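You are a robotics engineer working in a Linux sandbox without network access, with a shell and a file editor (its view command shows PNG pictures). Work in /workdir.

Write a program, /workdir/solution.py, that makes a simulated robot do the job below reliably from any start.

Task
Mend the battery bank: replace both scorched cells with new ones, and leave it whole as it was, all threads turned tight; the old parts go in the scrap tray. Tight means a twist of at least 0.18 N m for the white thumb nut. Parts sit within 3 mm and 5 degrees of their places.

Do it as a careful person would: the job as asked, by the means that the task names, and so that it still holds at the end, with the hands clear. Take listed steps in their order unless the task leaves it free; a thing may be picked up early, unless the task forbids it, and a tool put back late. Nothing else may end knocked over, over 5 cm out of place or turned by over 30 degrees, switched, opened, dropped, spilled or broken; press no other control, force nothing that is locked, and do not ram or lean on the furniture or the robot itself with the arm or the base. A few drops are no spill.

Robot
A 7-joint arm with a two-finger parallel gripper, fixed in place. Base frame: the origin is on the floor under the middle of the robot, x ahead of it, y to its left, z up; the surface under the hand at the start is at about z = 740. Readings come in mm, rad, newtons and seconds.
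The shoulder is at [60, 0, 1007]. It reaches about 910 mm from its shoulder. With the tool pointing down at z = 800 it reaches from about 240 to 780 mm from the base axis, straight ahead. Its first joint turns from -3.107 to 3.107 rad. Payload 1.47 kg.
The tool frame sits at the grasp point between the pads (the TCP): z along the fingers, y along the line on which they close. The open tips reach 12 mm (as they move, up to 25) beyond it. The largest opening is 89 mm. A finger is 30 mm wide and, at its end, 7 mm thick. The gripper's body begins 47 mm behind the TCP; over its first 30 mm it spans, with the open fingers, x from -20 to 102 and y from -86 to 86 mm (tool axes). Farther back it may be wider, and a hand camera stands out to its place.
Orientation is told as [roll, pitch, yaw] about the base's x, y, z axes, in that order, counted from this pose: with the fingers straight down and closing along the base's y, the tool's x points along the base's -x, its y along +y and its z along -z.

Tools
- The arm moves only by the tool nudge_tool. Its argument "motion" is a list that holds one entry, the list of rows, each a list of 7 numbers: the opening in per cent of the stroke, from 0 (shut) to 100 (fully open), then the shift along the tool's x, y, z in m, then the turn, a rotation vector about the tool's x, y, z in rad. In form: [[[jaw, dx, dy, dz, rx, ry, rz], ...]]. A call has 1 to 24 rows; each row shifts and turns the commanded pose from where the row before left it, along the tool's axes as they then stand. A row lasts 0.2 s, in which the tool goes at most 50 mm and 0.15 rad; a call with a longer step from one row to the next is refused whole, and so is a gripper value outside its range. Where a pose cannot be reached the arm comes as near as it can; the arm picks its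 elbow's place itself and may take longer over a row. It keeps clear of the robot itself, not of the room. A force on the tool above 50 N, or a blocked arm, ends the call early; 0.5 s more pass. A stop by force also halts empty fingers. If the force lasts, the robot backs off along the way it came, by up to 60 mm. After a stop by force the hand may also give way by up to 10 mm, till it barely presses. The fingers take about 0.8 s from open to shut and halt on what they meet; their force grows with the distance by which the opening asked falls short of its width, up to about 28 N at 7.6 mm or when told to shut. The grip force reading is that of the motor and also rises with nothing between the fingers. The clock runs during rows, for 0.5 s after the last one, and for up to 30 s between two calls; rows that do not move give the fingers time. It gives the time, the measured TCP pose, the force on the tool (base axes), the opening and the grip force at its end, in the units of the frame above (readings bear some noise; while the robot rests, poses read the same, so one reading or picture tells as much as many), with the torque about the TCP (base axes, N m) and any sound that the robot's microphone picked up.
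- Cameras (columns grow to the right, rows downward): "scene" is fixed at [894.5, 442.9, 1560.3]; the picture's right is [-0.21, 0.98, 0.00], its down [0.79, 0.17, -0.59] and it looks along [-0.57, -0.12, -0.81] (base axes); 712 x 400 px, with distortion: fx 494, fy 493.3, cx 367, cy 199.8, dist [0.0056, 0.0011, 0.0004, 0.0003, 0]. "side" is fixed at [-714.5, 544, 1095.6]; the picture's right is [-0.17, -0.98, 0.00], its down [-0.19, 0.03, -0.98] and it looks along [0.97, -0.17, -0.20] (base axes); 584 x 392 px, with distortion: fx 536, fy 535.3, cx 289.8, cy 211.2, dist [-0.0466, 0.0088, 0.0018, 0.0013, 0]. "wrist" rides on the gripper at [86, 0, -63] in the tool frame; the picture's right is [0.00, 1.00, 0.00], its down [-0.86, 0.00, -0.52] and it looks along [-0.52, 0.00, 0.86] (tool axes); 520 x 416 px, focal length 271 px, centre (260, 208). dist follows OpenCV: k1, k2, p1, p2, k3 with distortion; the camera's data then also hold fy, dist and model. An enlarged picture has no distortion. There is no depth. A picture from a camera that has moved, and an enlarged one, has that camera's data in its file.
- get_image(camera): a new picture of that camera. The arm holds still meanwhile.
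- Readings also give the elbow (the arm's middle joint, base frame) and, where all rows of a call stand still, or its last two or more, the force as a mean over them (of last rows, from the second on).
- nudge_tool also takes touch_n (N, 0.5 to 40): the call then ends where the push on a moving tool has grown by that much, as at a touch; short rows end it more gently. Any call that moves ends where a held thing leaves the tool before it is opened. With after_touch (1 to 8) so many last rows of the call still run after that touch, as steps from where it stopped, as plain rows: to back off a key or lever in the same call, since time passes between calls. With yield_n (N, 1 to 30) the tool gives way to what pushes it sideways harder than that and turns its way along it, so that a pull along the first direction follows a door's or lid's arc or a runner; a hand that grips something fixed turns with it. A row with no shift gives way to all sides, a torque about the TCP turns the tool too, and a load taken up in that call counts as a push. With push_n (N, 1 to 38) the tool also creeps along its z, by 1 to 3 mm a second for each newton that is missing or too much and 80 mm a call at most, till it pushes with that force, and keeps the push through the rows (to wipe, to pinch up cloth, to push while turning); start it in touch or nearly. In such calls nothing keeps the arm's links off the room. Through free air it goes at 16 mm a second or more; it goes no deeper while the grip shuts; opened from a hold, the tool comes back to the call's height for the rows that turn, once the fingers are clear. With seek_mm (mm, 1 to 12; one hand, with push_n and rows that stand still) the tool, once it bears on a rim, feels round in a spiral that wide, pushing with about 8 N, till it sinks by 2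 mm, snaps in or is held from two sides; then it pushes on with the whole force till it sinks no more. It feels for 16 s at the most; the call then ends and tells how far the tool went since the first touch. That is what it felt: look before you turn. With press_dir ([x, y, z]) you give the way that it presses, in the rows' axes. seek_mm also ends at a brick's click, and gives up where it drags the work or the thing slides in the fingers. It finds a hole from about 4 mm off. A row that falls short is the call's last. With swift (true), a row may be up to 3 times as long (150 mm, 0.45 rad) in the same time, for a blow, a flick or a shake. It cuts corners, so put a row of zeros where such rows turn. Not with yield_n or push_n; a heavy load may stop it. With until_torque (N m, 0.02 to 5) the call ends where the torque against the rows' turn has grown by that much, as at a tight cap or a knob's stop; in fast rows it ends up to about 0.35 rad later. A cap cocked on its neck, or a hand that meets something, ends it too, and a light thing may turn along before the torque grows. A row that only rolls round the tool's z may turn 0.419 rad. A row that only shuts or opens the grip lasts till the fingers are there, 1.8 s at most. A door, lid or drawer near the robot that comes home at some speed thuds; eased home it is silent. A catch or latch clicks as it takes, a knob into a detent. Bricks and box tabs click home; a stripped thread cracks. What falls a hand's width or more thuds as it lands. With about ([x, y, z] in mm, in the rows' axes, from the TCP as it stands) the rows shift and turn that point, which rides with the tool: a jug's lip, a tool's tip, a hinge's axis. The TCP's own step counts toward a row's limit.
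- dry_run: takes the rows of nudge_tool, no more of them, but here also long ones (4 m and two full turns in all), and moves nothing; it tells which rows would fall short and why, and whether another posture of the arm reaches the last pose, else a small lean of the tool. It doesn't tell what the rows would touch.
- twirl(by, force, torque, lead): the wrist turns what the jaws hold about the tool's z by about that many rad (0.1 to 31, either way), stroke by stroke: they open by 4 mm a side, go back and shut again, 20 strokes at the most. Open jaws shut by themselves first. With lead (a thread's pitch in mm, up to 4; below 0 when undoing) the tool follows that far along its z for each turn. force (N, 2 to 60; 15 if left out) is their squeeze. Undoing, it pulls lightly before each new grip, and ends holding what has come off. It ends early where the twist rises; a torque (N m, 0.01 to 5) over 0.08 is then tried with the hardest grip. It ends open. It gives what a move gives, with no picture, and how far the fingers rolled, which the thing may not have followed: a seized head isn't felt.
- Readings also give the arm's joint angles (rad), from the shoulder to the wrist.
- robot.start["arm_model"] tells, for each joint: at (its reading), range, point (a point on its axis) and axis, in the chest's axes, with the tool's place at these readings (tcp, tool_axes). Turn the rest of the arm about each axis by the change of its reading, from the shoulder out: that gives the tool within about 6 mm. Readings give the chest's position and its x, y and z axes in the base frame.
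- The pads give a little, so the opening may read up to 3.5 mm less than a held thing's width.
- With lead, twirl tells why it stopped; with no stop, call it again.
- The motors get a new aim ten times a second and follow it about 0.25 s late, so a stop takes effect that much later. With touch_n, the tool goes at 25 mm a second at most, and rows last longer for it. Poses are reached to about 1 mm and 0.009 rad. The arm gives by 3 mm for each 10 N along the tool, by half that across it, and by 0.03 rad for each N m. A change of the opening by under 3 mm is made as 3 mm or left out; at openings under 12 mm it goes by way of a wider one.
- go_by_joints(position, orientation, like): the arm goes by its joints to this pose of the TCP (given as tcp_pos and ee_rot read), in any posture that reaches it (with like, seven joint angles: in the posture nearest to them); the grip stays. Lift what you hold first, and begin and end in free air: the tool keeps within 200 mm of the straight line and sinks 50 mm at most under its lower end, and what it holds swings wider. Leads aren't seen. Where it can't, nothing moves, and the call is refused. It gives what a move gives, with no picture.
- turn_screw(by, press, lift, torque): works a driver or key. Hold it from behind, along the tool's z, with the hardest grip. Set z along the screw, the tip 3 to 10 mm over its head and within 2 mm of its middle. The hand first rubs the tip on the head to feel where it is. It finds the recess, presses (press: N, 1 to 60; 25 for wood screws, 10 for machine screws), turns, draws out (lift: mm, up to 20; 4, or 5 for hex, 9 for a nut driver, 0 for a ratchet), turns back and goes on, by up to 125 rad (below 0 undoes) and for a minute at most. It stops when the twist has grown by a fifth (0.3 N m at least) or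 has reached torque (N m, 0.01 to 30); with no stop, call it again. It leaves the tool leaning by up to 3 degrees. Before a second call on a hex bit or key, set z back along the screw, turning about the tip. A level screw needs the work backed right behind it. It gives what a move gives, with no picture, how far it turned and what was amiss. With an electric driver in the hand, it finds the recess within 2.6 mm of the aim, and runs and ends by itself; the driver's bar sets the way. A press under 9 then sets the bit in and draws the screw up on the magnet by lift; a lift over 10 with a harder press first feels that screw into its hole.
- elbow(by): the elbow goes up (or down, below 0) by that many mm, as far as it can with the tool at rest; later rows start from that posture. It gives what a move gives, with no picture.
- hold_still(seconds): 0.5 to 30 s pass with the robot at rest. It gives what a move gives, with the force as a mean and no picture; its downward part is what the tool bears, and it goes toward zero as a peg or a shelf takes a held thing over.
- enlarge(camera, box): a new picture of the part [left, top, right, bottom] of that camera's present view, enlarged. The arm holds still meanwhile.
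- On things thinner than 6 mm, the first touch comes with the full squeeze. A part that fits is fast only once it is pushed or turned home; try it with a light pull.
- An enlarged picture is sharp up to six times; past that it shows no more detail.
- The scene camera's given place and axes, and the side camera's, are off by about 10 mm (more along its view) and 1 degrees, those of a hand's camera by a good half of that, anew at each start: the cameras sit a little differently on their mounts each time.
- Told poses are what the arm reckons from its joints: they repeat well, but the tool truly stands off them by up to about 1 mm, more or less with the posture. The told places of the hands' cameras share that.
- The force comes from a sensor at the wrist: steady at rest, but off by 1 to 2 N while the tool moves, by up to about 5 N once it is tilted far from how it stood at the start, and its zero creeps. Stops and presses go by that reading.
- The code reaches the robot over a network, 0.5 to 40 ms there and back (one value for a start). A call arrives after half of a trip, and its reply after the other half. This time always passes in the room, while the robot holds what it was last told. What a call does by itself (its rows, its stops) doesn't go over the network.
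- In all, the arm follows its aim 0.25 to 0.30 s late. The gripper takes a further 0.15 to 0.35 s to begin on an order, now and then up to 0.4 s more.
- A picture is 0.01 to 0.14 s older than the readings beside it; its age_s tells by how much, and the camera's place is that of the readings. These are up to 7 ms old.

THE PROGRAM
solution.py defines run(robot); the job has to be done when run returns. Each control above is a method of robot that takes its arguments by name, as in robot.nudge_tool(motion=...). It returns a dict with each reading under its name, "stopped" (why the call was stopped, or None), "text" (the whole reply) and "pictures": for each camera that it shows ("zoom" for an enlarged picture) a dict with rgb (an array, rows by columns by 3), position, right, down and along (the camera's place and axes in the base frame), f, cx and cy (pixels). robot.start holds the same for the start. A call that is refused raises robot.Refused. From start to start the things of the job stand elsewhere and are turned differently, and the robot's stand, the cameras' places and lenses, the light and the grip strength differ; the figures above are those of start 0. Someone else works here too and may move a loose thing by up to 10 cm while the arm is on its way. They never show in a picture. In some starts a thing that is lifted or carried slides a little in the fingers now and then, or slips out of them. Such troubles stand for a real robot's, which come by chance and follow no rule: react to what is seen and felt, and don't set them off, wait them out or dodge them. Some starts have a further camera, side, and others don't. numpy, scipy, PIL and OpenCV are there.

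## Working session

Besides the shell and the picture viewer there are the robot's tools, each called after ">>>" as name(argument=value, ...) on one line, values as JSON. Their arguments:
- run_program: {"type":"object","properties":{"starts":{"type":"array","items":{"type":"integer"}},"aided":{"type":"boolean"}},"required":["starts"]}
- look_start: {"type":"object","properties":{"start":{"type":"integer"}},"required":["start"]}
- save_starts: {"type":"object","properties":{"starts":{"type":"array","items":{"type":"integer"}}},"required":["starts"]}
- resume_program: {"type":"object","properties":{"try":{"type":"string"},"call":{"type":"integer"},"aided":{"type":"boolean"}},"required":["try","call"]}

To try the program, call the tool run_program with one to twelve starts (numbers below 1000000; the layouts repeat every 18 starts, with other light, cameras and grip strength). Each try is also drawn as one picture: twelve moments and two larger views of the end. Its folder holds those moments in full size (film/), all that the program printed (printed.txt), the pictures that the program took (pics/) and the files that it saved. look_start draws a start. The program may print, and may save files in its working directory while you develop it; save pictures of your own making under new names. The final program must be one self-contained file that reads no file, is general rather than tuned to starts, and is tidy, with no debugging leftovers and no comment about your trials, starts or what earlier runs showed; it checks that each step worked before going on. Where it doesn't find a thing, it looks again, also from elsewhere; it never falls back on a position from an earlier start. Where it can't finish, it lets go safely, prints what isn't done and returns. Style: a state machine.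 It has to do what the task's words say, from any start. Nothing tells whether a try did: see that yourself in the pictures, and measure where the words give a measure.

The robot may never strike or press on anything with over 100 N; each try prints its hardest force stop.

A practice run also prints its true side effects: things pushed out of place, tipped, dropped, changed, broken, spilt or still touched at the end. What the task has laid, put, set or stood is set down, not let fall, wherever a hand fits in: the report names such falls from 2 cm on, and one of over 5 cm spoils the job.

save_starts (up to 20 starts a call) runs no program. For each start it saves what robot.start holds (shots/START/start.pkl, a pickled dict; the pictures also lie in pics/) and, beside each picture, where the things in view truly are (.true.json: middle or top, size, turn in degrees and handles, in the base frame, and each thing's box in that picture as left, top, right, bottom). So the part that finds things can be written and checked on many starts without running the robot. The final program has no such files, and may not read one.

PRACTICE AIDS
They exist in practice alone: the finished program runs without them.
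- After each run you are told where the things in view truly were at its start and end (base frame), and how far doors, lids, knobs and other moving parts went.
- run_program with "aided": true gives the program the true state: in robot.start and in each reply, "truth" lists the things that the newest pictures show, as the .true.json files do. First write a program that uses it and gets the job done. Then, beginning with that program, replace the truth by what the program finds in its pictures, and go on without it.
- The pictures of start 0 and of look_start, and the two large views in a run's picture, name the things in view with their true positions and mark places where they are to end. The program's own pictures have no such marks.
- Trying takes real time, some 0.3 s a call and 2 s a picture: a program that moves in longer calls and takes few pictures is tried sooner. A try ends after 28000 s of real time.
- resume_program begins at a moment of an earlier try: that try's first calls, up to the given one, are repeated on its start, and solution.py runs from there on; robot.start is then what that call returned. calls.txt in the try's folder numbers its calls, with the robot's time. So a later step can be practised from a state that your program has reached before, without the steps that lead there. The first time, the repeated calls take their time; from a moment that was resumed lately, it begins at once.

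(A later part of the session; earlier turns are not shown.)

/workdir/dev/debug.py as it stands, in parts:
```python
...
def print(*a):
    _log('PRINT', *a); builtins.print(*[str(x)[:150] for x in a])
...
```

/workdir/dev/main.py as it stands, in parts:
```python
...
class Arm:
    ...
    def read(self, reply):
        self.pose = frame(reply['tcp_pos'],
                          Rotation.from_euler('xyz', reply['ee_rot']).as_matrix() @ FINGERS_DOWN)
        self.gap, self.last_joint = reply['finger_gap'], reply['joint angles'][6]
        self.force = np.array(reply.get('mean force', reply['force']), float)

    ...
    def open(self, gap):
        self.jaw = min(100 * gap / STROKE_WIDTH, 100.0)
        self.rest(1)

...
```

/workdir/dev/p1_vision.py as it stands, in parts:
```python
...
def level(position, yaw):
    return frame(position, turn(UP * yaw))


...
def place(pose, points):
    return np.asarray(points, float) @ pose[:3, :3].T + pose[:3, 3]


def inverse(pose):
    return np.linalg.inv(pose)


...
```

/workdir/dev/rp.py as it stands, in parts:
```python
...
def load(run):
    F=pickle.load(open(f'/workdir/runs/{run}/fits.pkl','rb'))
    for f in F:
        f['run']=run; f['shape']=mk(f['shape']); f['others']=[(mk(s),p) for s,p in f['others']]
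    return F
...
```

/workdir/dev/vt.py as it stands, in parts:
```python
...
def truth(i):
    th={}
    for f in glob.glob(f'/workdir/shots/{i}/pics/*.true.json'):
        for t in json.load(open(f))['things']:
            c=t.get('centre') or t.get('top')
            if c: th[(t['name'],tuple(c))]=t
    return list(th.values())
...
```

```bash
cd /workdir/dev; sed -n 1,470p p3_job.py
```

```text
# ------------------------------------------------------------------------------------- bench

TABLE_GUESS = 740.0
GOOD_FIT, SURE_FIT = 0.45, 0.55
SLIDE_ROOM = 20.0
FINGER_ROOM = 14.0
TIP_CLEARANCE, GRIP_DEPTH = 2.5, 40.0
HALF_LEAN = np.pi / 4
WRIST_HOUSING = [Part(84, 47, -290, -182, x=38)]


class Thing:
    """A thing of the job. Its pose is kept relative to what carries it; None means unknown."""

    def __init__(self, name, shape, width=0.0):
        self.name, self.shape, self.width = name, shape, width
        self.carrier = self.local = self.last_pose = None
        self.hull = np.vstack([part.corners for part in shape])
        self.is_big = shape[0].half.max() > 50
        self.tight = False

    @property
    def pose(self):
        return self.local if self.carrier is None else self.carrier.pose @ self.local

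    @property
    def corners(self):
        return place(self.pose, self.hull)

    def round_about(self, pose, margin, height):
        """Points at this height that ring the thing, at this pose, with a margin."""
        middle = place(pose, self.shape[0].middle)
        spokes = (place(pose, self.shape[0].corners) - middle) * (1, 1, 0)
        return np.array([[*middle[:2], height] + spoke + margin * unit(spoke) for spoke in spokes])

    def put(self, pose, carrier=None):
        self.carrier, self.last_pose = carrier, pose
        self.local = pose if carrier is None else inverse(carrier.pose) @ pose

    def at_rest(self, pose, floor):
        """The pose, righted to the nearest quarter turn and brought down on a level floor."""
        axis, middle = pose[:3, 2], self.shape[0].middle
        righted = UP * np.sign(axis[2]) if abs(axis[2]) > 0.7 else unit(axis * (1, 1, 0))
        pose = frame(place(pose, middle), turn(swing(axis, righted)) @ pose[:3, :3]) @ frame(-middle)
        return shifted(pose, UP * (floor - place(pose, self.hull)[:, 2].min()))

    def lose(self):
        if self.local is not None:
            self.last_pose = self.pose
        self.carrier = self.local = None


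class Bench:
    """What is known of the things on the bench, and the looking that keeps it up to date."""

    def __init__(self, robot):
        self.robot, self.arm, self.camera = robot, Arm(robot), Camera()
        self.first_view = View(robot.start['pictures']['wrist'], self.camera,
                               [(finger_shape(self.arm.gap), self.arm.pose)])
        self.first_pose = self.arm.pose
        self.table = TABLE_GUESS
        self.bank, self.tray = Thing('battery bank', BANK), Thing('scrap tray', TRAY)
        self.lid = Thing('lid', LID, 14)
        self.nuts = [Thing('thumb nut', NUT, 25.5) for _ in STUDS]
        self.spares = [Thing('new cell', NEW_CELL, 18) for _ in range(2)]
        self.scorched = [Thing('scorched cell', OLD_CELL, 18) for _ in range(2)]
        self.sound = [Thing('sound cell', NEW_CELL, 18) for _ in SLOTS[2:]]
        self.parts = [self.lid, *self.nuts, *self.spares, *self.scorched, *self.sound]
        self.overviews = []

    @property
    def held(self):
        return next((thing for thing in self.parts if thing.carrier is self.arm), None)

    @property
    def yaw(self):
        return heading(self.bank.pose[:3, 0])

    def at(self, x, y, z):
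        """A point given in the bank's frame."""
        return place(self.bank.pose, [x, y, z])

    def in_bank_frame(self, pose):
        return (inverse(self.bank.pose) @ pose)[:3, 3]

    def placed(self, *left_out):
        return [(thing.shape, thing.pose) for thing in (self.bank, self.tray, *self.parts)
                if thing.local is not None and thing not in left_out]

    def seats(self, thing):
        """The poses that this kind of part can have in the bank."""
        if thing is self.lid:
            spots = [(0, LID_SEAT)]
        elif thing in self.nuts:
            spots = [(x, NUT_SEAT) for x in STUDS]
        else:
            spots = [(x, SOCKET_FLOOR) for x in SLOTS]
        return [self.bank.pose @ frame((x, 0, z)) for x, z in spots]

    def free_seats(self, thing):
        kin = [other for other in self.parts if other is not thing and other.carrier is self.bank
               and other.width == thing.width]
        return [seat for seat in self.seats(thing) if all(apart(seat, o.pose) > 8 for o in kin)]

    def is_seated(self, thing, pose):
        play = 3 + THREAD_LENGTH * (thing in self.nuts)
        return tilt(pose) < 0.12 and any(apart(seat, pose) < 3.5 and -3 < pose[2, 3] - seat[2, 3] < play
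                                         for seat in self.free_seats(thing))

    def is_in_tray(self, thing, pose):
        if self.tray.local is None:
            return False
        middle = place(inverse(self.tray.pose) @ pose, thing.shape[0].middle)
        return (np.abs(middle - TRAY[0].middle) < TRAY[0].half + (-6, -6, 12)).all()

    def settle(self, thing, pose):
        """Note where a thing lies, and whether that is in the bank, in the tray or loose."""
        if thing not in self.parts:
            thing.put(pose)
        elif self.is_seated(thing, pose):
            thing.put(pose, self.bank)
        elif self.is_in_tray(thing, pose):
            thing.put(thing.at_rest(pose, self.table + TRAY_FLOOR), self.tray)
        else:
            thing.put(pose)

    # Room to move

    def surroundings(self, *poses):
        """The table, the leaflet leaning behind the bank and the wall at the bench's end.

        Leaflet and wall are taken to begin just beyond the farthest thing or given pose.
        """
        spots = np.array([self.in_bank_frame(pose) for pose in
                          (*poses, *(t.pose for t in self.parts if t.carrier is None and t.local is not None))]
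                         + [[330, 85, 0]])
        right, back = spots[:, 0].max() + 64, spots[:, 1].max() + 28
        return [([Part(2000, 2000, -50, 0)], self.bank.pose),
                ([Part(900, 50, 0, 310, y=50)], self.bank.pose @ frame((0, back, 0), turn([-0.44, 0, 0]))),
                ([Part(50, 900, 0, 900, x=right + 50)], self.bank.pose)]

    def obstacles(self, *left_out, near=()):
        return Boxes(self.placed(self.held, *left_out) + self.surroundings(*near))

    def room(self, poses, obstacles, gap=None, load=()):
        """The least clearance of the hand, and of a load given in its frame, over these poses."""
        hand = Boxes([(hand_shape(self.arm.gap if gap is None else gap), np.eye(4)), *load])
        housing = Boxes([(WRIST_HOUSING, np.eye(4))])
        return min(hand.distance(obstacles, poses),
                   housing.distance(obstacles, [self.arm.wrist_frame(pose) for pose in poses]))

    def leg(self, start, end, obstacles, floor):
        """Waypoints from one pose to another: up, over as low as the room allows, and down."""
        held = self.held
        for height in np.arange(max(min(start[2, 3], end[2, 3]), floor), self.table + 400, 6.0):
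            a, b = (shifted(pose, UP * max(height - pose[2, 3], 0)) for pose in (start, end))
            poses = [a, *self.arm.line(a, b, 12.0)]
            if not (self.arm.reaches(b) or b[2, 3] == end[2, 3]):
                return None
            if held is None:
                clear = self.room(poses, obstacles) > 10
            else:
                lowered = [shifted(pose, -UP * SLIDE_ROOM) @ held.local for pose in poses]
                clear = (self.room(poses, obstacles, load=[(held.shape, held.local)]) > 6
                         and Boxes([(held.shape, np.eye(4))]).distance(obstacles, lowered) > 4)
            if clear:
                return [a, b, end]
        return None

    def route(self, goal):
        """Waypoints to the goal. A load goes round the bank's front if that keeps it lower."""
        start, obstacles = self.arm.aim, self.obstacles(near=[goal])
        ways = [[start, goal]]
        if self.held is None:
            floor = self.table + 110
        else:
            floor = self.table + 50 + start[2, 3] - self.held.corners[:, 2].min()
            fronts = [frame(self.at(self.in_bank_frame(pose)[0], -72, floor - self.table), pose[:3, :3])
                      for pose in (start, goal)]
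            ways += [[start, *vias, goal] for vias in (fronts[:1], fronts[1:], fronts)]
        best, least = None, np.inf
        for way in ways:
            legs = [self.leg(a, b, obstacles, floor) for a, b in zip(way, way[1:])]
            if all(legs):
                cost = sum(apart(a, b) * (a[2, 3] + b[2, 3] - 2 * floor + 40) + 1500 for a, b, _ in legs)
                if cost < least:
                    best, least = [pose for a, b, _ in legs for pose in (a, b)] + [goal], cost
        if best is None:
            raise Trouble('there is no free way for the hand')
        return best

    def travel(self, goal, within=2.0):
        """Take the hand to the goal, clear of everything, and see that its load stays in it."""
        waypoints = self.route(goal)
        for pose in waypoints:
            if self.arm.miss(pose) > 2 or pose is waypoints[-1]:
                self.arm.move(pose, 35.0 if self.held is None else 22.0, within if pose is goal else 3.0)
                self.check_grip()

    def check_grip(self):
        if self.held is not None and self.arm.gap < self.held.width - 5:
            raise Trouble(f'the {self.held.name} slipped out of the fingers')

    def drawn_in(self, pose):
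        """The pose, brought as far toward the robot as the arm needs to reach it."""
        inward = unit((self.arm.shoulder - pose[:3, 3]) * (1, 1, 0))
        return next((p for p in (shifted(pose, inward * d) for d in range(0, 250, 10))
                     if self.arm.reaches(p)), pose)

    # Looking

    def look(self, points=None):
        """A picture from the wrist, enlarged round the points if any are given."""
        fingers = [(finger_shape(self.arm.gap), self.arm.pose)]
        if points is not None:
            size = self.first_view.size
            pixels = self.first_view.pixels(place(self.first_pose @ inverse(self.arm.pose), points))
            low, high = np.clip(pixels.min(0), 0, size), np.clip(pixels.max(0), 0, size)
            half = size / 2 * np.clip(((high - low) / size).max(), 0.17, 1)
            middle = np.clip((low + high) / 2, half, size - half)
            if half[0] < 0.45 * size[0]:
                box = [int(round(edge)) for edge in (*(middle - half), *(middle + half))]
                reply = self.robot.enlarge(camera='wrist', box=box)
                return View(reply['pictures']['zoom'], self.camera, fingers)
        return View(self.robot.get_image(camera='wrist')['pictures']['wrist'], self.camera, fingers)

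    def look_at(self, thing, margin, pose=None):
        corners = place(thing.pose if pose is None else pose, thing.hull)
        return self.look((corners[:, None] + margin * np.vstack([np.eye(3), -np.eye(3)])).reshape(-1, 3))

    def overhead(self, point, yaw):
        """The tool pose at which the wrist camera looks straight down on a point from high up."""
        axes = tool_pose((0, 0, 0), yaw - np.pi / 2, 0.54)
        eye = (axes @ inverse(self.first_pose) @ self.first_view.told)[:3, 3]
        return self.drawn_in(shifted(axes, np.array([*point[:2], self.table + 410]) - eye))

    def bank_shape(self):
        """The bank with the marks of what is mounted on it."""
        if self.lid.carrier is self.bank:
            return [*BANK, Part(111, 18, LID_SEAT, NUT_SEAT, ORANGE, corner=6, solid=False)]
        cells = [t for t in self.parts if t.carrier is self.bank and t not in self.nuts]
        top = SOCKET_FLOOR + CELL_CAP
        return [*BANK, *(rod(8.5, top, top, WHITE, x=min(SLOTS, key=lambda x: abs(x - cell.local[0, 3])))
                         for cell in cells)]

    def fit(self, thing, view, guess, spread, **options):
        """Match a thing to a picture, with all else that is known as possibly hiding it."""
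        shape = self.bank_shape() if thing is self.bank else thing.shape
        riders = [part for part in self.parts if part.carrier is thing]
        others = self.placed(thing, *riders) + [(part.shape, guess @ part.local) for part in riders]
        return match(view, shape, guess, spread, others, **options)

    def refine(self, thing, leeway=4.0):
        """Look closely at a thing that lies at rest, and put its noted place right."""
        known = thing.pose
        yaw_leeway = leeway / 150 if thing.is_big else 0.15 * (tilt(known) > 0.3)
        pose, quality = self.fit(thing, self.look_at(thing, 2.5 * leeway), known,
                                 [leeway, leeway, 0, 0, 0, yaw_leeway])
        if quality < GOOD_FIT:
            if thing in self.parts:
                thing.lose()
            raise Trouble(f'the {thing.name} is not where it was')
        thing.put(pose, thing.carrier)

    def refine_held(self):
        """See how the load sits in the fingers; it may have slid down or tipped between them."""
        thing, tool = self.held, self.arm.pose
        view = self.look_at(thing, 18)
        pivot = level(place(tool, [0, 0, 15]), heading(tool[:3, 1]) - np.pi / 2)
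        pose, quality = self.fit(thing, view, thing.pose, [0.4, 0.2, 0.3, 0.002, 0.004, 0.003], pivot=pivot)
        slid = self.fit(thing, view, thing.pose, [0.3, 0.2, 9, 0.002, 0.008, 0.003], pivot=pivot)
        if slid[1] > max(quality + 0.1, 0.3):
            pose, quality = slid
        if quality < 0.35:
            tipped = self.fit(thing, view, thing.pose, [4, 0.2, 14, 0.002, 0.3, 0.003], pivot=pivot)
            pose = tipped[0] if tipped[1] > quality + 0.25 else pose
        thing.put(pose, self.arm)

    def is_bare(self, points):
        """Whether the overviews show bare table at all of these points."""
        return np.any([view.is_wood(points) for view in self.overviews], axis=0).all()

    def guesses(self, thing, view):
        """Poses at which a patch of the picture might be the thing."""
        maps, table = view.maps, self.table
        if thing is self.bank:
            mask = cv2.morphologyEx((np.maximum(maps[GREY], maps[ORANGE]) > 0.5).astype(np.uint8),
                                    cv2.MORPH_OPEN, np.ones((15, 15)))
            return [self.facing_robot(shifted(blob, -UP * 35)) for blob in view.blobs(mask, table + 35, 12e3, 45e3)]
        if thing is self.tray:
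            return [shifted(blob, -UP * 20) @ level((0, 0, 0), yaw)
                    for blob in view.blobs(maps[RED] > 0.5, table + 20, 7e3, 35e3) for yaw in (0, np.pi / 2)]
        if thing is self.lid:
            return [shifted(blob, -UP * 8) for floor in (0, SOCKET_FLOOR, LID_SEAT, STUD_TIP)
                    for blob in view.blobs(maps[ORANGE] > 0.5, table + floor + 8, 4e3, 16e3)]
        if thing in self.nuts:
            mask, areas = (maps[PALE] > 0.7) & (maps[GREY] > 0.5), (120, 1300)
            postures = [(0, 0, 9.5), (np.pi, 0, 5.5), *((np.pi / 2, a, 12.7) for a in np.arange(8) * np.pi / 4)]
        else:
            mask = maps[BLUE] > 0.5 if thing.shape is NEW_CELL else (maps[DARK] > 1.2) & (maps[RED] < 0.7)
            areas, postures = (150, 3500), [(0, 0, 32.5), (np.pi / 2, 0, 9), (np.pi / 2, np.pi, 9)]
        blobs = list(view.blobs(mask, table + 10, *areas))
        pixels = view.pixels(np.array([blob[:3, 3] for blob in blobs]).reshape(-1, 3))
        return [frame(view.points(pixel, table + floor + height), blob[:3, :3] @ turn(UP * yaw) @ turn([0, tip, 0]))
                @ frame(-thing.shape[0].middle)
                for blob, pixel in zip(blobs, pixels) for tip, yaw, height in postures
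                for floor in (0, 8, SOCKET_FLOOR, NUT_SEAT)]

    def facing_robot(self, pose):
        """A level pose, turned round if need be so that its y points away from the robot."""
        away = pose[:3, 1] @ (pose[:3, 3] - self.arm.shoulder) > 0
        return pose if away else pose @ level((0, 0, 0), np.pi)

    def is_possible(self, thing, pose):
        """Whether a thing can be at this pose: on the bench, borne, and not inside another."""
        x, y, _ = self.in_bank_frame(pose)
        if abs(x) > 450 or abs(y) > 300:
            return False
        if thing not in self.parts or self.is_seated(thing, pose):
            return True
        others = self.placed(thing)
        bulky = Boxes([([part for part in shape if part.half.min() > 3], at) for shape, at in others])
        floors = Boxes(others + self.surroundings()[:1])
        below = place(pose, thing.shape[0].middle) * (1, 1, 0) + UP * place(pose, thing.hull)[:, 2].min()
        foot = Boxes([([Part(*(thing.shape[0].half[:2] if thing.is_big else (3, 3)), -2, 0)], level(below, heading(pose[:3, 0])))])
        return foot.distance(floors) < 0 and Boxes([(thing.shape[:1], pose)]).distance(bulky) > -7

    def has_table_round(self, thing, view, pose):
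        """Whether wood shows round a thing, as it does not round the drawings on the leaflet."""
        ring = thing.round_about(pose, 14, self.table)
        blockers = Boxes([*self.placed(thing), (thing.shape, pose), *view.fingers])
        ring = ring[view.shows(view.pixels(ring)) & ~blockers.hide(ring, view.pose[:3, 3])]
        return len(ring) < 16 or view.is_wood(ring).mean() > 0.25

    def find(self, thing, overview):
        """Look for a thing in an overview. Returns whether it is found.

        Whatever looks a little like it is enlarged and judged in that picture.
        """
        def fits(view, guesses, leeway):
            for guess in guesses:
                turning = 0.008 * leeway if thing.is_big else 0.025 * leeway * (tilt(guess) > 0.3)
                pose, quality = self.fit(thing, view, guess, [leeway, leeway, 0, 0, 0, turning], least_seen=0.65)
                if self.is_possible(thing, pose) and self.has_table_round(thing, view, pose):
                    yield pose, quality + 0.4 * end_mark(view, thing.shape, pose) * (view is not overview)

        guesses = self.guesses(thing, overview) + ([] if thing.last_pose is None else [thing.last_pose])
        if thing in self.parts:
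            guesses += [shifted(seat, UP * THREAD_LENGTH / 2 * (thing in self.nuts)) for seat in self.free_seats(thing)]
        likely = fits(overview, [guess for guess in guesses if self.is_possible(thing, guess)], 8)
        likely = [pose for pose, quality in sorted(likely, key=lambda fit: -fit[1]) if quality > 0.22]
        for _ in range(5):
            if not likely:
                break
            pixels = overview.pixels(np.array([place(pose, thing.shape[0].middle) for pose in likely]))
            near = np.linalg.norm(pixels - pixels[0], axis=1) < 20
            view = self.look_at(thing, 30, likely[0])
            pose, quality = max(fits(view, [pose for pose, yes in zip(likely, near) if yes], 3),
                                key=lambda fit: fit[1], default=(None, 0))
            if quality > SURE_FIT:
                self.settle(thing, pose)
                return True
            likely = [pose for pose, yes in zip(likely, near) if not yes]
        return False

    def survey(self):
        """Look over the bench until the bank, the tray and every loose part are found.

        A scorched cell that stays unseen does not keep the bank from being mended.
        """
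        loose = [thing for thing in self.parts if thing.carrier is not self.bank]
        missing, self.overviews = [self.bank, self.tray, *loose], []
        for thing in loose:
            thing.lose()
        for x, y in ((-110, 10), (170, 10), (30, 120), (30, -90), (-280, -40), (300, 120), (300, -90)):
            self.travel(self.overhead(self.at(x, y, 0), self.yaw))
            if self.arm.jaw < 100:
                self.arm.open(STROKE_WIDTH)
            self.overviews.append(self.look())
            missing = [thing for thing in missing if not self.find(thing, self.overviews[-1])]
            if not missing and len(self.overviews) > 1:
                return
        if any(thing not in self.scorched for thing in missing):
            raise Trouble('not found: ' + ', '.join(thing.name for thing in missing))


class Handling(Bench):
    """Picking things up and setting them down."""

    def grip_pose(self, thing, yaw, lean):
        """The tool pose that takes a round part across its width, as deep as it allows."""
        heights, middle = thing.corners[:, 2], place(thing.pose, thing.shape[0].middle)
        tips = max(heights.max() - GRIP_DEPTH, heights.min() + TIP_CLEARANCE)
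        rise, sine = (heights.max() - tips) / 2, abs(np.sin(lean))
        aside = (15 - rise * sine) * abs(lean) / HALF_LEAN * 0.7
        contact = [-np.sign(lean) * aside, 0, fingertip(thing.width) - (rise - sine * (15 - aside)) / np.cos(lean)]
        return tool_pose([*middle[:2], tips + rise], yaw, lean) @ frame(-np.array(contact))

    def grip_poses(self, thing, leans):
        """The tool poses that can take the thing, the handiest first."""
        pose = thing.pose
        if thing is self.lid:
            on_handle = frame((0, 0, 8 + TIP_CLEARANCE + fingertip(thing.width)), FINGERS_DOWN)
            return sorted((pose @ level((0, 0, 0), yaw) @ on_handle for yaw in (0, np.pi)),
                          key=lambda grip: -grip[:3, 1] @ self.bank.pose[:3, 1])
        if abs(pose[2, 2]) > 0.96:
            yaws = self.yaw - np.radians([0, 15, -15, 30, -30, *range(45, 226, 15)])
            return [self.grip_pose(thing, yaw, lean) for lean in leans for yaw in yaws]
        yaw = heading(pose[:3, 2])
        return [self.grip_pose(thing, yaw + flip, lean * side)
                for lean in leans for flip, side in ((0, 1), (np.pi, -1))]

    def hover_pose(self, thing, grip):
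        """The grip pose drawn back until the fingertips are well above the thing, all of it in view."""
        back = (thing.corners[:, 2].max() + 56 - grip[2, 3]) / -grip[2, 2]
        return grip @ frame((35 * thing.is_big, 0, -max(back, 45)))

    def choose_grip(self, thing, leans):
        """The first grip with room to spare, else the roomiest that fits at all, else None."""
        obstacles, best, most = self.obstacles(thing), None, 0.8
        for grip in self.grip_poses(thing, leans):
            hover = self.hover_pose(thing, grip)
            if self.arm.reaches(grip) and self.arm.reaches(hover):
                room = self.room(self.arm.line(hover, grip, 15.0), obstacles, thing.width + FINGER_ROOM)
                if room > most + 0.5:
                    best, most = grip, room
                if most > 2:
                    break
        return best

    def approach(self, thing, leans=(0,)):
        """Hover over the thing with open fingers and look at it. Returns the grip pose."""
        self.arm.open(thing.width + FINGER_ROOM)
        for _ in range(3):
            grip = self.choose_grip(thing, leans)
            if grip is None:
                raise Trouble(f'the hand cannot get at the {thing.name}')
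            self.travel(self.hover_pose(thing, grip))
            known = thing.pose
            if thing.carrier is self.bank:
                self.refine(self.bank)
            else:
                self.refine(thing)
            if apart(known, thing.pose) < 5:
                return thing.pose @ inverse(known) @ grip
        raise Trouble(f'the {thing.name} does not keep its place')

    def lower_onto(self, thing, grip):
        self.arm.move(shifted(grip, grip[:3, 2] * ((self.arm.aim[:3, 3] - grip[:3, 3]) @ grip[:3, 2])), within=0.9)
        if self.arm.feel(grip[:3, 3] - self.arm.aim[:3, 3], 4.0) and self.arm.miss(grip) > 3:
            raise Trouble(f'the fingers met something on the way to the {thing.name}')

    def close_on(self, thing):
        self.arm.close()
        if abs(self.arm.gap - thing.width) > 3.5:
            thing.lose()
            raise Trouble(f'the fingers missed the {thing.name}')

    def take_up(self, thing):
        """Note that the thing rides in the fingers now, which have centred it."""
        thing.put(thing.pose, self.arm)
        thing.local[1, 3] -= place(thing.local, thing.shape[0].middle)[1]

    def pick(self, thing, leans=(0,), lift=25.0):
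        self.lower_onto(thing, self.approach(thing, leans))
        self.close_on(thing)
        self.take_up(thing)
        if self.arm.feel(UP * lift, 6.0):
```

```bash
cd /workdir/dev; sed -n 470,902p p3_job.py
```

```text
        if self.arm.feel(UP * lift, 6.0):
            self.check_grip()
            raise Trouble(f'the {thing.name} sticks')
        self.check_grip()

    def let_go(self):
        """Open the fingers and draw them back over the thing that they held."""
        thing, grip = self.held, self.arm.aim
        self.settle(thing, thing.pose)
        self.arm.open(thing.width + FINGER_ROOM)
        self.arm.move(self.hover_pose(thing, grip), 15.0)

    def carry_pose(self, middle, tipped, yaw):
        """The tool pose that holds the load's middle at a point, with its axis tipped so far."""
        thing = self.held
        axis = thing.local[:3, 2]
        leans = [wrap(np.arctan2(axis[0], -axis[2]) + side * tipped) for side in (1, -1)]
        pose = tool_pose(middle, yaw, min(leans, key=abs))
        return pose @ frame(-place(thing.local, thing.shape[0].middle))

    def resting_pose(self, spot, tipped, yaw):
        """The tool pose at which the load, tipped so far, just rests on a level spot."""
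        thing, pose = self.held, self.carry_pose(spot, tipped, yaw)
        corners = place(pose @ thing.local, thing.hull)
        tips = place(pose, np.vstack([part.corners for part in finger_shape(thing.width)]))
        return shifted(pose, UP * (spot[2] - min(corners[:, 2].min(), tips[:, 2].min() - 1.5)))

    def choose_spot(self, spots, tipped, yaws, room, on_table):
        """The first spot and yaw at which the load can be set down, as a tool pose."""
        thing, obstacles = self.held, Boxes(self.placed(self.held))
        walls = Boxes(self.surroundings()[1:])
        for spot in spots:
            for yaw in yaws:
                pose = self.resting_pose(spot, tipped, yaw)
                raised = shifted(pose, UP * 8)
                poses = [raised, shifted(pose, UP * 50), pose @ frame(-UP * 70)]
                if not all(self.arm.reaches(p) for p in poses):
                    continue
                gap, load = thing.width + FINGER_ROOM, [(thing.shape, thing.local)]
                if min(self.room(poses, obstacles, gap, load) - room, self.room(poses, walls, gap) - 5) < 0:
                    continue
                ring = thing.round_about(pose @ thing.local, 22, spot[2])
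                if not on_table or self.is_bare(np.linspace(spot, ring, 8).reshape(-1, 3)):
                    return pose
        raise Trouble(f'there is no room to set the {thing.name} down')

    def set_down(self, pose, floor):
        """Lower the load until it touches a level floor, at about this tool pose, and let go."""
        thing = self.held
        self.travel(shifted(pose, UP * (SLIDE_ROOM + 8)))
        touched = self.arm.feel(-UP * (SLIDE_ROOM + 14))
        self.check_grip()
        if not touched:
            raise Trouble(f'nothing bears the {thing.name} where it was to be set down')
        thing.put(thing.at_rest(thing.pose, floor), self.arm)
        self.let_go()

    def park(self, near, tipped=0.0, yaws=(0,)):
        """Set the load down on bare table before the bank, near a point of the bank's frame."""
        spots = sorted(((x, y) for x in range(-300, 301, 15) for y in range(-135, -64, 10)),
                       key=lambda spot: np.hypot(spot[0] - near[0], 2 * (spot[1] - near[1])))
        self.set_down(self.choose_spot((self.at(x, y, 0) for x, y in spots), tipped,
                                       [self.yaw + yaw for yaw in yaws], 14, on_table=True), self.table)

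    def make_handy(self, thing):
        """Shift or stand up a round part until it is upright where the hand can take it from above."""
        for _ in range(6):
            tipped = np.pi / 2 * round(tilt(thing.pose) / (np.pi / 2))
            if tipped == 0 and self.choose_grip(thing, (0,)) is not None:
                return
            every_yaw = -np.radians([90, 60, 120, 30, 150, 0, 180])
            if tipped and self.choose_grip(thing, (HALF_LEAN,)) is not None:
                self.pick(thing, (HALF_LEAN,))
                tipped -= np.pi / 2
            else:
                self.pick(thing, (0, 0.3, 0.55, HALF_LEAN))
                every_yaw = (0, -np.pi) if tipped else every_yaw
            self.refine_held()
            self.park((self.in_bank_frame(thing.pose)[0], -105), tipped, every_yaw)
        raise Trouble(f'the {thing.name} could not be stood up')

    def insert(self, seat_index, entry, rest):
        """Bring the load over its seat and lower it in. Returns False if it hangs askew."""
        thing = self.held
        for attempt in range(4):
            lookout = self.bank.pose[:3, :3] @ (0, -80 * thing.is_big, entry + SLIDE_ROOM + 10)
            self.travel(shifted(self.seated_pose(seat_index), lookout))
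            self.refine(self.bank)
            self.refine_held()
            goal = self.seated_pose(seat_index)
            if tilt(goal @ frame(axes=FINGERS_DOWN)) > 0.12:
                return False
            self.arm.move(shifted(goal, UP * (entry + 12)), 10.0, within=0.6)
            self.arm.feel(-UP * (entry + 15))
            if self.height_over(seat_index) > rest + 2.5:
                self.arm.seek(3 + attempt)
                if self.height_over(seat_index) > rest + 2.5:
                    self.arm.feel(UP * (entry + 8), 8.0)
                    continue
            return True
        raise Trouble(f'the {thing.name} does not go into its place')

    def seated_pose(self, seat_index):
        thing = self.held
        return self.carry_pose(place(self.seats(thing)[seat_index], thing.shape[0].middle), 0.0, self.yaw)

    def height_over(self, seat_index):
        self.check_grip()
        self.refine_held()
        return self.held.pose[2, 3] - self.seats(self.held)[seat_index][2, 3]


# --------------------------------------------------------------------------------------- job

STROKE = 3.8
LEAD = PITCH * STROKE / (2 * np.pi)
LEAST_TWIST, FULL_TWIST = 0.22, 0.3
MOST_TROUBLES = 12


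class Job(Handling):
    """The state machine. Each state does one step and returns the state that comes next."""

    def run(self):
        state, troubles = self.locate, 0
        while state is not None:
            try:
                state = state()
            except (Trouble, self.robot.Refused) as trouble:
                troubles += 1
                print(f'{state.__name__}: {trouble}')
                if troubles > MOST_TROUBLES:
                    return self.give_up()
                if state != self.recover:
                    self.interrupted = state
                state = self.recover
        print('The battery bank is mended.')

    # Getting to know the bench

    def lid_in(self, view):
        """The pose and fit quality of the closed bank, as told by its lid in one picture."""
        fits = [match(view, BOLTED_LID, shifted(blob, -UP * 8), [12, 12, 10, 0, 0, 0.05])
                for blob in view.blobs(view.maps[ORANGE] > 0.5, self.table + NUT_SEAT, 3e3, 30e3)]
        pose, quality = max(fits, key=lambda fit: fit[1], default=(np.eye(4), 0.0))
        return self.facing_robot(shifted(pose, UP * (self.table - pose[2, 3]))), quality

    def locate(self):
        arm = self.arm
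        hints = [self.lid_in(View(self.robot.start['pictures']['scene'], Camera())), self.lid_in(self.first_view)]
        stations = [pose for pose, quality in sorted(hints, key=lambda hint: -hint[1]) if quality > 0.3]
        stations += [level(arm.shoulder, arm.bearing(self.first_pose) + side - np.pi / 2) @ frame((0, 560, 0))
                     for side in (0, -0.5, 0.5, -1, 1)]
        for station in stations:
            arm.move(self.overhead(station[:3, 3], heading(station[:3, 0])))
            view = self.look()
            view.learn_colours()
            pose, quality = self.lid_in(view)
            if quality > SURE_FIT:
                self.bank.put(pose)
                for kind in ([self.lid], self.nuts, self.scorched + self.sound):
                    for thing, seat in zip(kind, self.seats(kind[0])):
                        thing.put(seat, self.bank)
                return self.calibrate
        raise Trouble('the battery bank was not found')

    def calibrate(self):
        """Work out how the wrist camera sits on the hand from several views of the two nuts."""
        sightings = []
        for x, y, z, yaw in ((0, -30, 225, -90), (40, -35, 240, -180), (98, 0, 170, -180), (98, 0, 170, -90),
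                             (-98, 0, 170, -90), (-40, -35, 240, 0), (-98, 0, 170, 0)):
            self.travel(self.drawn_in(tool_pose(self.at(x, y, z), self.yaw + np.radians(yaw))))
            leeway = 10.0 if len(sightings) < 4 else 4.0
            for index, nut in enumerate(self.nuts):
                if apart(nut.pose, self.arm.pose) < 160:
                    view = self.look_at(nut, 2.5 * leeway)
                    pose, quality = self.fit(nut, view, nut.pose, [leeway] * 3 + [0, 0, 0])
                    if quality > GOOD_FIT:
                        sightings.append((view, index, view.pixels(place(pose, UP * NUT_HEIGHT))))
            self.solve_mount(sightings, 10.0)
        self.arm.close()
        handle = NUT_SEAT - 8 + LID_HEIGHT + fingertip(0)
        self.travel(tool_pose(self.at(0, 0, handle + 14), self.yaw))
        if not self.arm.feel(-UP * 28, 2.5):
            raise Trouble('the lid was not felt where it was seen')
        self.table = self.arm.pose[2, 3] - handle
        self.arm.move(shifted(self.arm.aim, UP * 25))
        if len(sightings) < 6 or self.solve_mount(sightings, 0.05) > 0.8:
            raise Trouble('the views of the nuts do not agree')
        return self.look_round

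    def solve_mount(self, sightings, height_doubt):
        """Fit the camera's mount and the bank's pose to the sightings. Returns the usual error."""
        def errors(values):
            self.camera.mount = values[:6]
            bank = level(values[6:9], values[9])
            tops = place(bank, [(x, 0, NUT_SEAT + NUT_HEIGHT) for x in STUDS])
            seen = [(view.points(pixel, tops[index, 2]) - tops[index])[:2] for view, index, pixel in sightings]
            return np.concatenate([*seen, values[:3] / 25, values[3:6] / 0.04, (values[6:] - known) / doubt])

        known = np.array([*self.bank.pose[:2, 3], self.table, self.yaw])
        doubt = np.array([200, 200, 4 * height_doubt, 2])
        values = least_squares(errors, [*self.camera.mount, *known], loss='soft_l1', f_scale=0.5,
                               x_scale=[1, 1, 1, 0.01, 0.01, 0.01, 1, 1, 1, 0.01]).x
        self.bank.put(level(values[6:9], values[9]))
        self.table = values[8]
        return np.median(np.abs(errors(values)[:2 * len(sightings)])) if sightings else np.inf

    def look_round(self):
        self.survey()
        return self.undo_nut

    # Taking the bank apart

    def undo_nut(self):
        arm = self.arm
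        nut = next((nut for nut in self.nuts if nut.carrier is self.bank), None)
        if nut is None:
            return self.lift_lid
        self.reach_for_nut(nut, STROKE / 2)
        unloaded = arm.force[2]
        for stroke in range(1, 26):
            self.close_on(nut)
            if arm.roll(-STROKE, -LEAD * ((stroke - 1) * LEAD < THREAD_LENGTH)):
                raise Trouble('the hand was stopped while undoing a nut')
            if stroke * LEAD > THREAD_LENGTH:
                height = arm.aim[2, 3]
                if not arm.feel(UP * 7, 3.5) and abs(arm.force[2] - unloaded) < 2.5:
                    break
                arm.move(shifted(arm.aim, UP * (height - arm.aim[2, 3])), 4.0, within=4)
            arm.open(nut.width + FINGER_ROOM)
            arm.roll(STROKE)
        else:
            raise Trouble('a nut does not come off')
        nut.put(frame([*nut.pose[:2, 3], self.table + NUT_SEAT + THREAD_LENGTH + 7]), self.bank)
        self.take_up(nut)
        arm.feel(UP * 10, 6.0)
        self.check_grip()
        self.refine_held()
        self.park((1.5 * self.in_bank_frame(nut.pose)[0], -85))
        return self.undo_nut

    def reach_for_nut(self, nut, roll):
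        """Bring the open fingers round a nut that is on its stud."""
        self.approach(nut)
        self.confirm(nut, THREAD_LENGTH)
        self.lower_onto(nut, self.nut_grip(nut, roll))

    def nut_grip(self, nut, roll):
        """The tool pose that holds a nut on its stud with the fingertips just clear of the lid."""
        height = self.table + NUT_SEAT + TIP_CLEARANCE + fingertip(nut.width)
        return tool_pose([*nut.pose[:2, 3], height], self.arm.bearing(nut.pose) - np.pi - roll)

    def lift_lid(self):
        if self.lid.carrier is self.bank:
            self.pick(self.lid, lift=STUD_TIP - LID_SEAT + 8)
            self.park((0, -125))
        return self.read_cells

    def read_cells(self):
        """Tell the scorched cells from the sound ones by how blue their sides are."""
        for y, yaw in ((30, -90), (-60, -45), (10, -135)):
            self.travel(self.drawn_in(tool_pose(self.at(0, y, 175), self.yaw + np.radians(yaw))))
            view = self.look(np.array([self.at(x, 0, z) for x in (-95, 95) for z in (30, 105)]))
            blueness = []
            for seat in self.seats(self.spares[0]):
                toward = heading(view.pose[:3, 3] - seat[:3, 3])
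                side = seat[:3, 3] + np.array([(9 * np.cos(a), 9 * np.sin(a), z) for z in range(26, 52, 2)
                                               for a in toward + np.linspace(-0.7, 0.7, 7)])
                blueness.append(view.sample(BLUE, view.pixels(side)).mean())
            order = np.argsort(blueness)
            if blueness[order[2]] - blueness[order[1]] > 0.3:
                for cell, slot in zip(self.scorched + self.sound, order):
                    cell.put(self.seats(cell)[slot], self.bank)
                return self.scrap_cell
        raise Trouble('the two scorched cells cannot be told from the rest')

    def scrap_cell(self):
        cell = next((cell for cell in self.scorched if cell.carrier is not self.tray and cell.local is not None), None)
        if cell is None:
            return self.fit_cell
        self.pick(cell, (0,) if cell.carrier is self.bank else (0, 0.3, 0.55), lift=SOCKET_RIM - SOCKET_FLOOR + 6)
        tipped = np.pi / 2 * round(tilt(cell.pose) / (np.pi / 2))
        self.travel(shifted(self.tray_spot(tipped), UP * 50))
        self.refine(self.tray, 6.0)
        self.refine_held()
        self.set_down(self.tray_spot(tipped), self.table + TRAY_FLOOR)
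        return self.scrap_cell

    def tray_spot(self, tipped):
        spots = [place(self.tray.pose, [x, y, TRAY_FLOOR]) for x in (-24, 24, -12, 12, 0) for y in (0, -12, 12, -22, 22)]
        return self.choose_spot(spots, tipped, self.yaw - np.radians([0, 90, 45]), 5, on_table=False)

    # Putting it together again

    def fit_cell(self):
        loose = [cell for cell in self.spares if cell.carrier is not self.bank]
        if not loose:
            return self.close_lid
        cell = min(loose, key=lambda cell: apart(cell.pose, frame(self.arm.shoulder)))
        self.make_handy(cell)
        self.pick(cell)
        self.mount(SOCKET_RIM - SOCKET_FLOOR)
        return self.fit_cell

    def mount(self, entry, rest=0.0):
        """Put the load into the nearest free seat; if it hangs askew, set it aside instead.

        It begins to mate at `entry` above its seat and comes to rest at `rest` above it.
        """
        thing = self.held
        seat = min(self.free_seats(thing), key=lambda seat: apart(seat, thing.pose))
        index = int(np.argmin([apart(seat, other) for other in self.seats(thing)]))
        if self.insert(index, entry, rest):
            self.let_go()
            self.confirm(thing, rest)
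        else:
            self.park((self.in_bank_frame(thing.pose)[0], -105))

    def confirm(self, thing, rest=0.0):
        """Look whether a part sits in its place in the bank, at most `rest` above its seat."""
        seat = min(self.seats(thing), key=lambda seat: apart(seat, thing.pose))
        guess = shifted(seat, UP * np.clip(thing.pose[2, 3] - seat[2, 3], 0, rest))
        pose, quality = self.fit(thing, self.look_at(thing, 12), guess, [0.7, 0.7, 4, 0.01, 0.01, 0.005])
        rise = pose[2, 3] - seat[2, 3]
        if quality < GOOD_FIT or max(apart(pose, seat), rise - rest) > 2.5:
            thing.lose()
            raise Trouble(f'the {thing.name} does not sit in its place')
        thing.put(shifted(seat, [*(pose - seat)[:2, 3], np.clip(rise, 0, rest)]), self.bank)

    def close_lid(self):
        if self.lid.carrier is not self.bank:
            self.pick(self.lid)
            self.mount(STUD_TIP - LID_SEAT)
            return self.close_lid
        return self.fit_nut

    def fit_nut(self):
        arm = self.arm
        nut = next((nut for nut in self.nuts if not nut.tight), None)
        if nut is None:
            return self.finish
        if nut.carrier is not self.bank:
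            self.make_handy(nut)
            self.pick(nut)
            self.mount(STUD_TIP - NUT_SEAT, THREAD_LENGTH)
            return self.fit_nut
        self.reach_for_nut(nut, -STROKE / 2)
        self.close_on(nut)
        self.run_down(nut)
        self.tighten(nut)
        arm.open(nut.width + FINGER_ROOM)
        arm.move(self.hover_pose(nut, arm.aim), 15.0)
        self.confirm(nut)
        nut.tight = True
        return self.fit_nut

    def regrip(self, nut, roll):
        arm = self.arm
        arm.open(nut.width + FINGER_ROOM)
        arm.roll_to(roll)
        grip = self.nut_grip(nut, roll)
        if arm.miss(grip) > 1.2:
            arm.move(grip, 4.0, within=1.2)
        self.close_on(nut)

    def run_down(self, nut):
        """Turn a nut down its stud until it bears on the lid."""
        rise = self.in_bank_frame(nut.pose)[2] - NUT_SEAT
        for stroke in range(1, 26):
            nearly_home = stroke * LEAD > rise - 2 * PITCH
            if self.arm.roll(STROKE, LEAD, 0.17 if nearly_home else ROW_ROLL, until_torque=0.12):
                return
            self.regrip(nut, -STROKE / 2)
        raise Trouble('a nut does not take to its thread')

    def tighten(self, nut):
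        """Twist a nut home from a fresh, relaxed grip, and then a little more for good measure."""
        self.regrip(nut, -1.2)
        if not self.arm.roll(1.4, step=0.06, until_torque=LEAST_TWIST):
            raise Trouble('a nut does not get tight')
        self.regrip(nut, -0.6)
        self.arm.roll(0.6, step=0.04, until_torque=FULL_TWIST)

    def finish(self):
        """Look over the bench once more and leave the hand high above it."""
        self.survey()
        if any(cell.local is None for cell in self.scorched):
            raise Trouble('a scorched cell is nowhere to be seen')
        return None if all(cell.carrier is self.tray for cell in self.scorched) else self.scrap_cell

    # When something goes wrong

    def free_hand(self):
        """Get the hand empty and out from among the things."""
        arm, thing = self.arm, self.held
        if thing is not None and arm.gap < thing.width - 5:
            thing.lose()
        elif thing is not None:
            arm.feel(UP * 25, 8.0)
            try:
                self.park((self.in_bank_frame(thing.pose)[0], -105), tilt(thing.pose), (0, -np.pi / 2, -np.pi))
            except Trouble:
                arm.feel(-UP * (arm.pose[2, 3] - self.table))
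                thing.lose()
        if arm.jaw == 0:
            arm.open(arm.gap + FINGER_ROOM)
        if arm.pose[2, 3] < self.table + 165:
            arm.feel(-arm.aim[:3, 2] * 45, 8.0)

    def recover(self):
        self.free_hand()
        if self.interrupted not in (self.locate, self.calibrate):
            self.survey()
            return self.interrupted
        self.arm.move(shifted(self.arm.aim, UP * max(self.table + 200 - self.arm.aim[2, 3], 0)))
        return self.locate

    def give_up(self):
        try:
            self.free_hand()
        except (Trouble, self.robot.Refused) as trouble:
            print(f'give_up: {trouble}')
        undone = [f'{text} ({count})' for text, count in (
            ('scorched cells not in the tray', sum(cell.carrier is not self.tray for cell in self.scorched)),
            ('new cells not in the bank', sum(cell.carrier is not self.bank for cell in self.spares)),
            ('lid not on', int(self.lid.carrier is not self.bank)),
            ('nuts not tightened', sum(not nut.tight for nut in self.nuts))) if count]
        print('The job is not finished: ' + (', '.join(undone) or 'the last check failed') + '.')


def run(robot):
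    Job(robot).run()
```

```bash
cd /workdir; ls; ls runs | tail -15; cat dev/vt.py; cat dev/rp.py; cat dev/t8.py; ls shots/1 shots/1/pics; python3 -c "
import json
d=json.load(open('shots/1/pics/000_scene.true.json')) 
print(json.dumps(d)[:3000])"
```

```text
dev
pics
runs
shots
solution.py
start0
020_start0
020_start1
020_start2
021_start1
021_start10
021_start11
021_start12
021_start14
021_start16
021_start4
021_start5
021_start6
021_start7
021_start8
021_start9
exec(open('/workdir/dev/p1_vision.py').read())
import pickle,json,glob,time
def truth(i):
    th={}
    for f in glob.glob(f'/workdir/shots/{i}/pics/*.true.json'):
        for t in json.load(open(f))['things']:
            c=t.get('centre') or t.get('top')
            if c: th[(t['name'],tuple(c))]=t
    return list(th.values())
def tool_of(r): return frame(r['tcp_pos'],Rotation.from_euler('xyz',r['ee_rot']).as_matrix()@FINGERS_DOWN)
def draw(view,items,sc=1):
    im=cv2.resize(view.rgb,None,fx=sc,fy=sc,interpolation=cv2.INTER_CUBIC)
    for shape,pose,*oth in items:
        o=Outline(view,shape,pose,oth[0] if oth else ())
        if not len(o.points): continue
        px=view.pixels(place(pose,o.points)); c=o.contrast(px,0.9)
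        for p,k in zip(px,c): cv2.circle(im,tuple(np.round((p+.5)*sc-.5).astype(int)),1,(0,255,0) if k>.4 else (255,0,255),-1)
    return im
def save(ims,cols,f='/tmp/m.png'):
    h=max(i.shape[0] for i in ims); w=max(i.shape[1] for i in ims)
    M=np.zeros((h*((len(ims)+cols-1)//cols),w*cols,3),'u1')
    for k,i in enumerate(ims): M[k//cols*h:k//cols*h+i.shape[0],k%cols*w:k%cols*w+i.shape[1]]=i
    cv2.imwrite(f,M[...,::-1])
def loadpic(f):
    d=json.load(open(f+'.json')); d=d.get('camera',d); d['rgb']=cv2.imread(f+'.png')[...,::-1].copy(); return d
exec(open('/workdir/dev/vt.py').read())
import os,sys
def mk(sh):
    out=[]
    for d in sh:
        p=Part.__new__(Part); p.__dict__.update(d); out.append(p)
    return out
def load(run):
    F=pickle.load(open(f'/workdir/runs/{run}/fits.pkl','rb'))
    for f in F:
        f['run']=run; f['shape']=mk(f['shape']); f['others']=[(mk(s),p) for s,p in f['others']]
    return F
import functools
@functools.cache
def index(run):
    out=[]
    for x in glob.glob(f'/workdir/runs/{run}/pics/*.json'):
        if x.endswith(('zoom.json','wrist.json')):
            d=json.load(open(x)); out.append((x[:-5],np.array(d['position']),d['f'],np.array([d['cx'],d['cy']]),int(os.path.basename(x).split('_')[0])))
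    return out
def views(f):
    cam=Camera(); cam.__dict__.update(f['cam']); out=[]
    for n,told,focal,centre,fing in f['views']:
        g=min(index(f['run']),key=lambda e:np.abs(e[1]-told[:3,3]).sum()+abs(e[2]-focal)+np.abs(e[3]-.5-centre).sum()+1e-4*abs(e[4]-n*1.2))[0]
        out.append(View(loadpic(g),cam,[(mk(s),p) for s,p in fing]))
    return out
def show(fs,cols=4,sc=1,raw=False):
    ims=[]
    for f in fs:
        v=views(f)[-1]; im=draw(v,[] if raw else [(f['shape'],f['pose'],f['others'])],sc)
        cv2.putText(im,f"{f['run'][4:]} #{f['n']} {f['name']} q{f['q']:.2f}",(3,14),0,.5,(255,255,0)); ims.append(im)
    save(ims,cols)
if __name__=='__main__' and len(sys.argv)>1:
    fs=[]
    for a in sys.argv[1:]:
        run,ns=a.split(':'); F=load(run)
        for n in ns.split(','): fs.append(max((f for f in F if f['n']==int(n)),key=lambda f:f['q']))
    show(fs,min(len(fs),3),raw=bool(os.environ.get('RAW')))
exec(open('/workdir/dev/replay.py').read().split("if __name__=='__main__':\n    F=")[0])
fs=[]
for run in sorted(r for r in os.listdir('/workdir/runs') if r.startswith(sys.argv[1])):
    best={}
    for f in load(run):
        if f['caller']=='fits' and (f['n'] not in best or f['q']>best[f['n']]['q']): best[f['n']]=f
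    seen=[]
    for f in best.values():
        e=np.linalg.norm(err(f,f['pose']))
        if f['q']>.5 and not e<7 and all(apart(f['pose'],p)>10 for p in seen): seen.append(f['pose']); fs.append(f); print(run,f['n'],f['name'],'q%.2f e%.0f tilt%.0f z%.0f'%(f['q'],e,np.degrees(tilt(f['pose'])),f['pose'][2,3]-740))
ims=[]
for f in fs[::max(1,len(fs)//12)][:12]:
    v=views(f)[-1]; im=cv2.resize(draw(v,[(f['shape'],f['pose'],f['others'])]),None,fx=.75,fy=.75,interpolation=cv2.INTER_AREA)
    cv2.putText(im,f"{f['run'][4:]} #{f['n']} {f['name']} q{f['q']:.2f}",(3,14),0,.5,(255,255,0)); ims.append(im)
save(ims,4)
shots/1:
pics
start.pkl

shots/1/pics:
000_scene.json
000_scene.png
000_scene.true.json
000_side.json
000_side.png
000_side.true.json
000_wrist.json
000_wrist.png
000_wrist.true.json
{"time_s": 0.0, "things": [{"name": "blue cell", "centre": [448.0, 399.0, 798.0], "size": [18.0, 18.0, 65.0], "yaw": -45.0, "tilt": 0, "foot_top_z": [766.0, 831.0], "box": [334, 218, 343, 234]}, {"name": "blue cell", "centre": [619.0, 270.0, 772.0], "size": [18.0, 18.0, 65.0], "yaw": 28.0, "tilt": 0, "foot_top_z": [740.0, 805.0], "box": [375, 187, 383, 204]}, {"name": "blue cell", "centre": [485.0, 362.0, 798.0], "size": [18.0, 18.0, 65.0], "yaw": -45.0, "tilt": 0, "foot_top_z": [766.0, 831.0], "box": [350, 208, 356, 223]}, {"name": "blue cell", "centre": [503.0, 344.0, 798.0], "size": [18.0, 18.0, 65.0], "yaw": -45.0, "tilt": 0, "foot_top_z": [766.0, 831.0], "box": [356, 203, 363, 218]}, {"name": "blue cell", "centre": [524.0, 443.0, 772.0], "size": [18.0, 18.0, 65.0], "yaw": -27.0, "tilt": 0, "foot_top_z": [740.0, 805.0], "box": [310, 206, 319, 234]}, {"name": "blue cell", "centre": [540.0, 307.0, 798.0], "size": [18.0, 18.0, 65.0], "yaw": -45.0, "tilt": 0, "foot_top_z": [766.0, 831.0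], "box": [369, 193, 375, 208]}, {"name": "orange contact lid", "centre": [494.0, 353.0, 844.0], "size": [222.0, 36.0, 26.0], "yaw": -45.0, "tilt": 0, "foot_top_z": [831.0, 857.0], "box": [319, 178, 388, 225]}, {"name": "white thumb nut", "centre": [425.0, 422.0, 846.0], "size": [26.0, 26.0, 15.0], "yaw": -45.0, "tilt": 0, "foot_top_z": [839.0, 854.0], "box": [322, 208, 335, 220]}, {"name": "white thumb nut", "centre": [564.0, 284.0, 846.0], "size": [26.0, 26.0, 15.0], "yaw": -45.0, "tilt": 0, "foot_top_z": [839.0, 854.0], "box": [374, 172, 385, 182]}, {"name": "scorched cell", "centre": [467.0, 380.0, 798.0], "size": [18.0, 18.0, 65.0], "yaw": -45.0, "tilt": 0, "foot_top_z": [766.0, 831.0], "box": [342, 213, 350, 228]}, {"name": "scorched cell", "centre": [522.0, 325.0, 798.0], "size": [18.0, 18.0, 65.0], "yaw": -45.0, "tilt": 0, "foot_top_z": [766.0, 831.0], "box": [363, 198, 369, 213]}, {"name": "scrap tray", "top": [339.0, 508.0, 744.0], "size": [124.0, 104.0], "yaw": -45.0}, {"name": "battery bank case", "centre": [494.0, 353.0, 795.0], "size": [230.0, 84.0, 110.0], "yaw": -45.0, "tilt": 0, "foot_top_z": [740.0, 850.0], "box": [309, 188, 398, 266]}, {"name": "scrap tray", "centre": [339.0, 508.0, 755.0], "size": [130.0, 110.0, 30.0], "yaw": -45.0, "tilt": 0, "foot_top_z": [740.0, 770.0], "box": [251, 250, 332, 311]}, {"name": "white patch lead", "centre": [118.0, 560.0, 742.0], "corners": [[47.0, 601.0, 745.0], [153.0, 505.0, 742.0], [174.0, 529.0, 742.0], [76.0, 631.0, 745.0]], "top_z": 745.0, "box": [229, 344, 305, 405]}, {"name": "yellow patch lead", "centre": [195.0, 638.0, 742.0], "corners": [[124.0, 679.0, 745.0], [231.0, 582.0, 742.0], [252.0, 611.0, 742.0], [154.0, 709.0, 745.0]], "top_z": 745.0, "box": [181, 320, 259, 379]}]}
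```

View /workdir/start0/pics/000_scene.png

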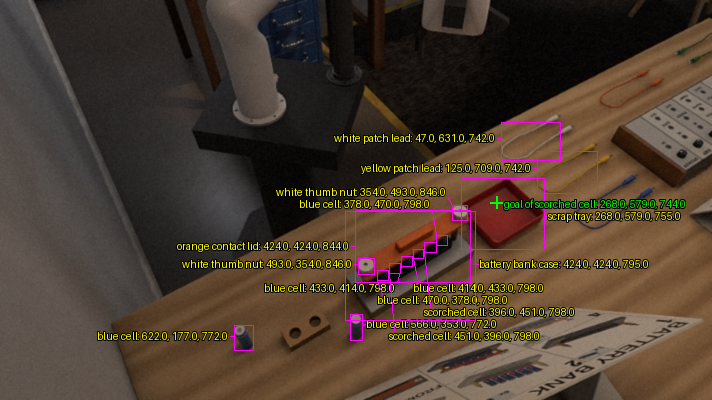

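```bash
cd /workdir/dev; cat > lay.py <<'E'
exec(open('/workdir/dev/vt.py').read())
for i in range(18):
    T=truth(i); s=pickle.load(open(f'/workdir/shots/{i}/start.pkl','rb'))
    sh=np.array(s['chest position'])+np.array(s['arm_model']['point'][1])@np.array(s['chest axes'])
    b=[t for t in T if t['name']=='battery bank case'][0]
    B=level([*b['centre'][:2],740],np.radians(b['yaw']))
    if B[:3,1]@(B[:3,3]-sh)<0: B=B@level((0,0,0),np.pi)
    L=lambda p: np.round(place(inverse(B),p)).astype(int).tolist()
    sp=[(L(t['centre'])[:2],int(np.linalg.norm(np.array(t['centre'])[:2]-sh[:2])),t['tilt']) for t in T if t['name']=='blue cell' and t['centre'][2]<790]
    tr=[(L(t['centre'])[:2],round(t['yaw']-b['yaw']),int(np.linalg.norm(np.array(t['centre'])[:2]-sh[:2]))) for t in T if t['name']=='scrap tray' and 'centre' in t]
    sc=sorted(L(t['centre'])[0] for t in T if t['name']=='scorched cell')
    print(i,'shoulder',L(sh),'spares',sp,'tray',tr,sc)
E
python3 lay.py
```

```text
0 shoulder [42, -557, 267] spares [([151, 50], 617, 0), ([315, -35], 589, 0)] tray [([-220, -1], 0, 615)] [-39, 39]
1 shoulder [-57, -556, 267] spares [([147, 30], 620, 0), ([-42, 85], 641, 0)] tray [([-219, 0], 0, 579)] [-38, 40]
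2 shoulder [93, -507, 267] spares [([37, 88], 596, 0), ([251, 118], 644, 0)] tray [([-220, -1], 0, 594)] [-39, 39]
3 shoulder [0, -689, 267] spares [([62, -102], 590, 0), ([162, 124], 829, 0)] tray [([-220, 0], 0, 723)] [-39, 39]Traceback (most recent call last):
  File "/workdir/dev/lay.py", line 5, in <module>
    b=[t for t in T if t['name']=='battery bank case'][0]
      ~~~~~~~~~~~~~~~~~~~~~~~~~~~~~~~~~~~~~~~~~~~~~~~~^^^
IndexError: list index out of range
```

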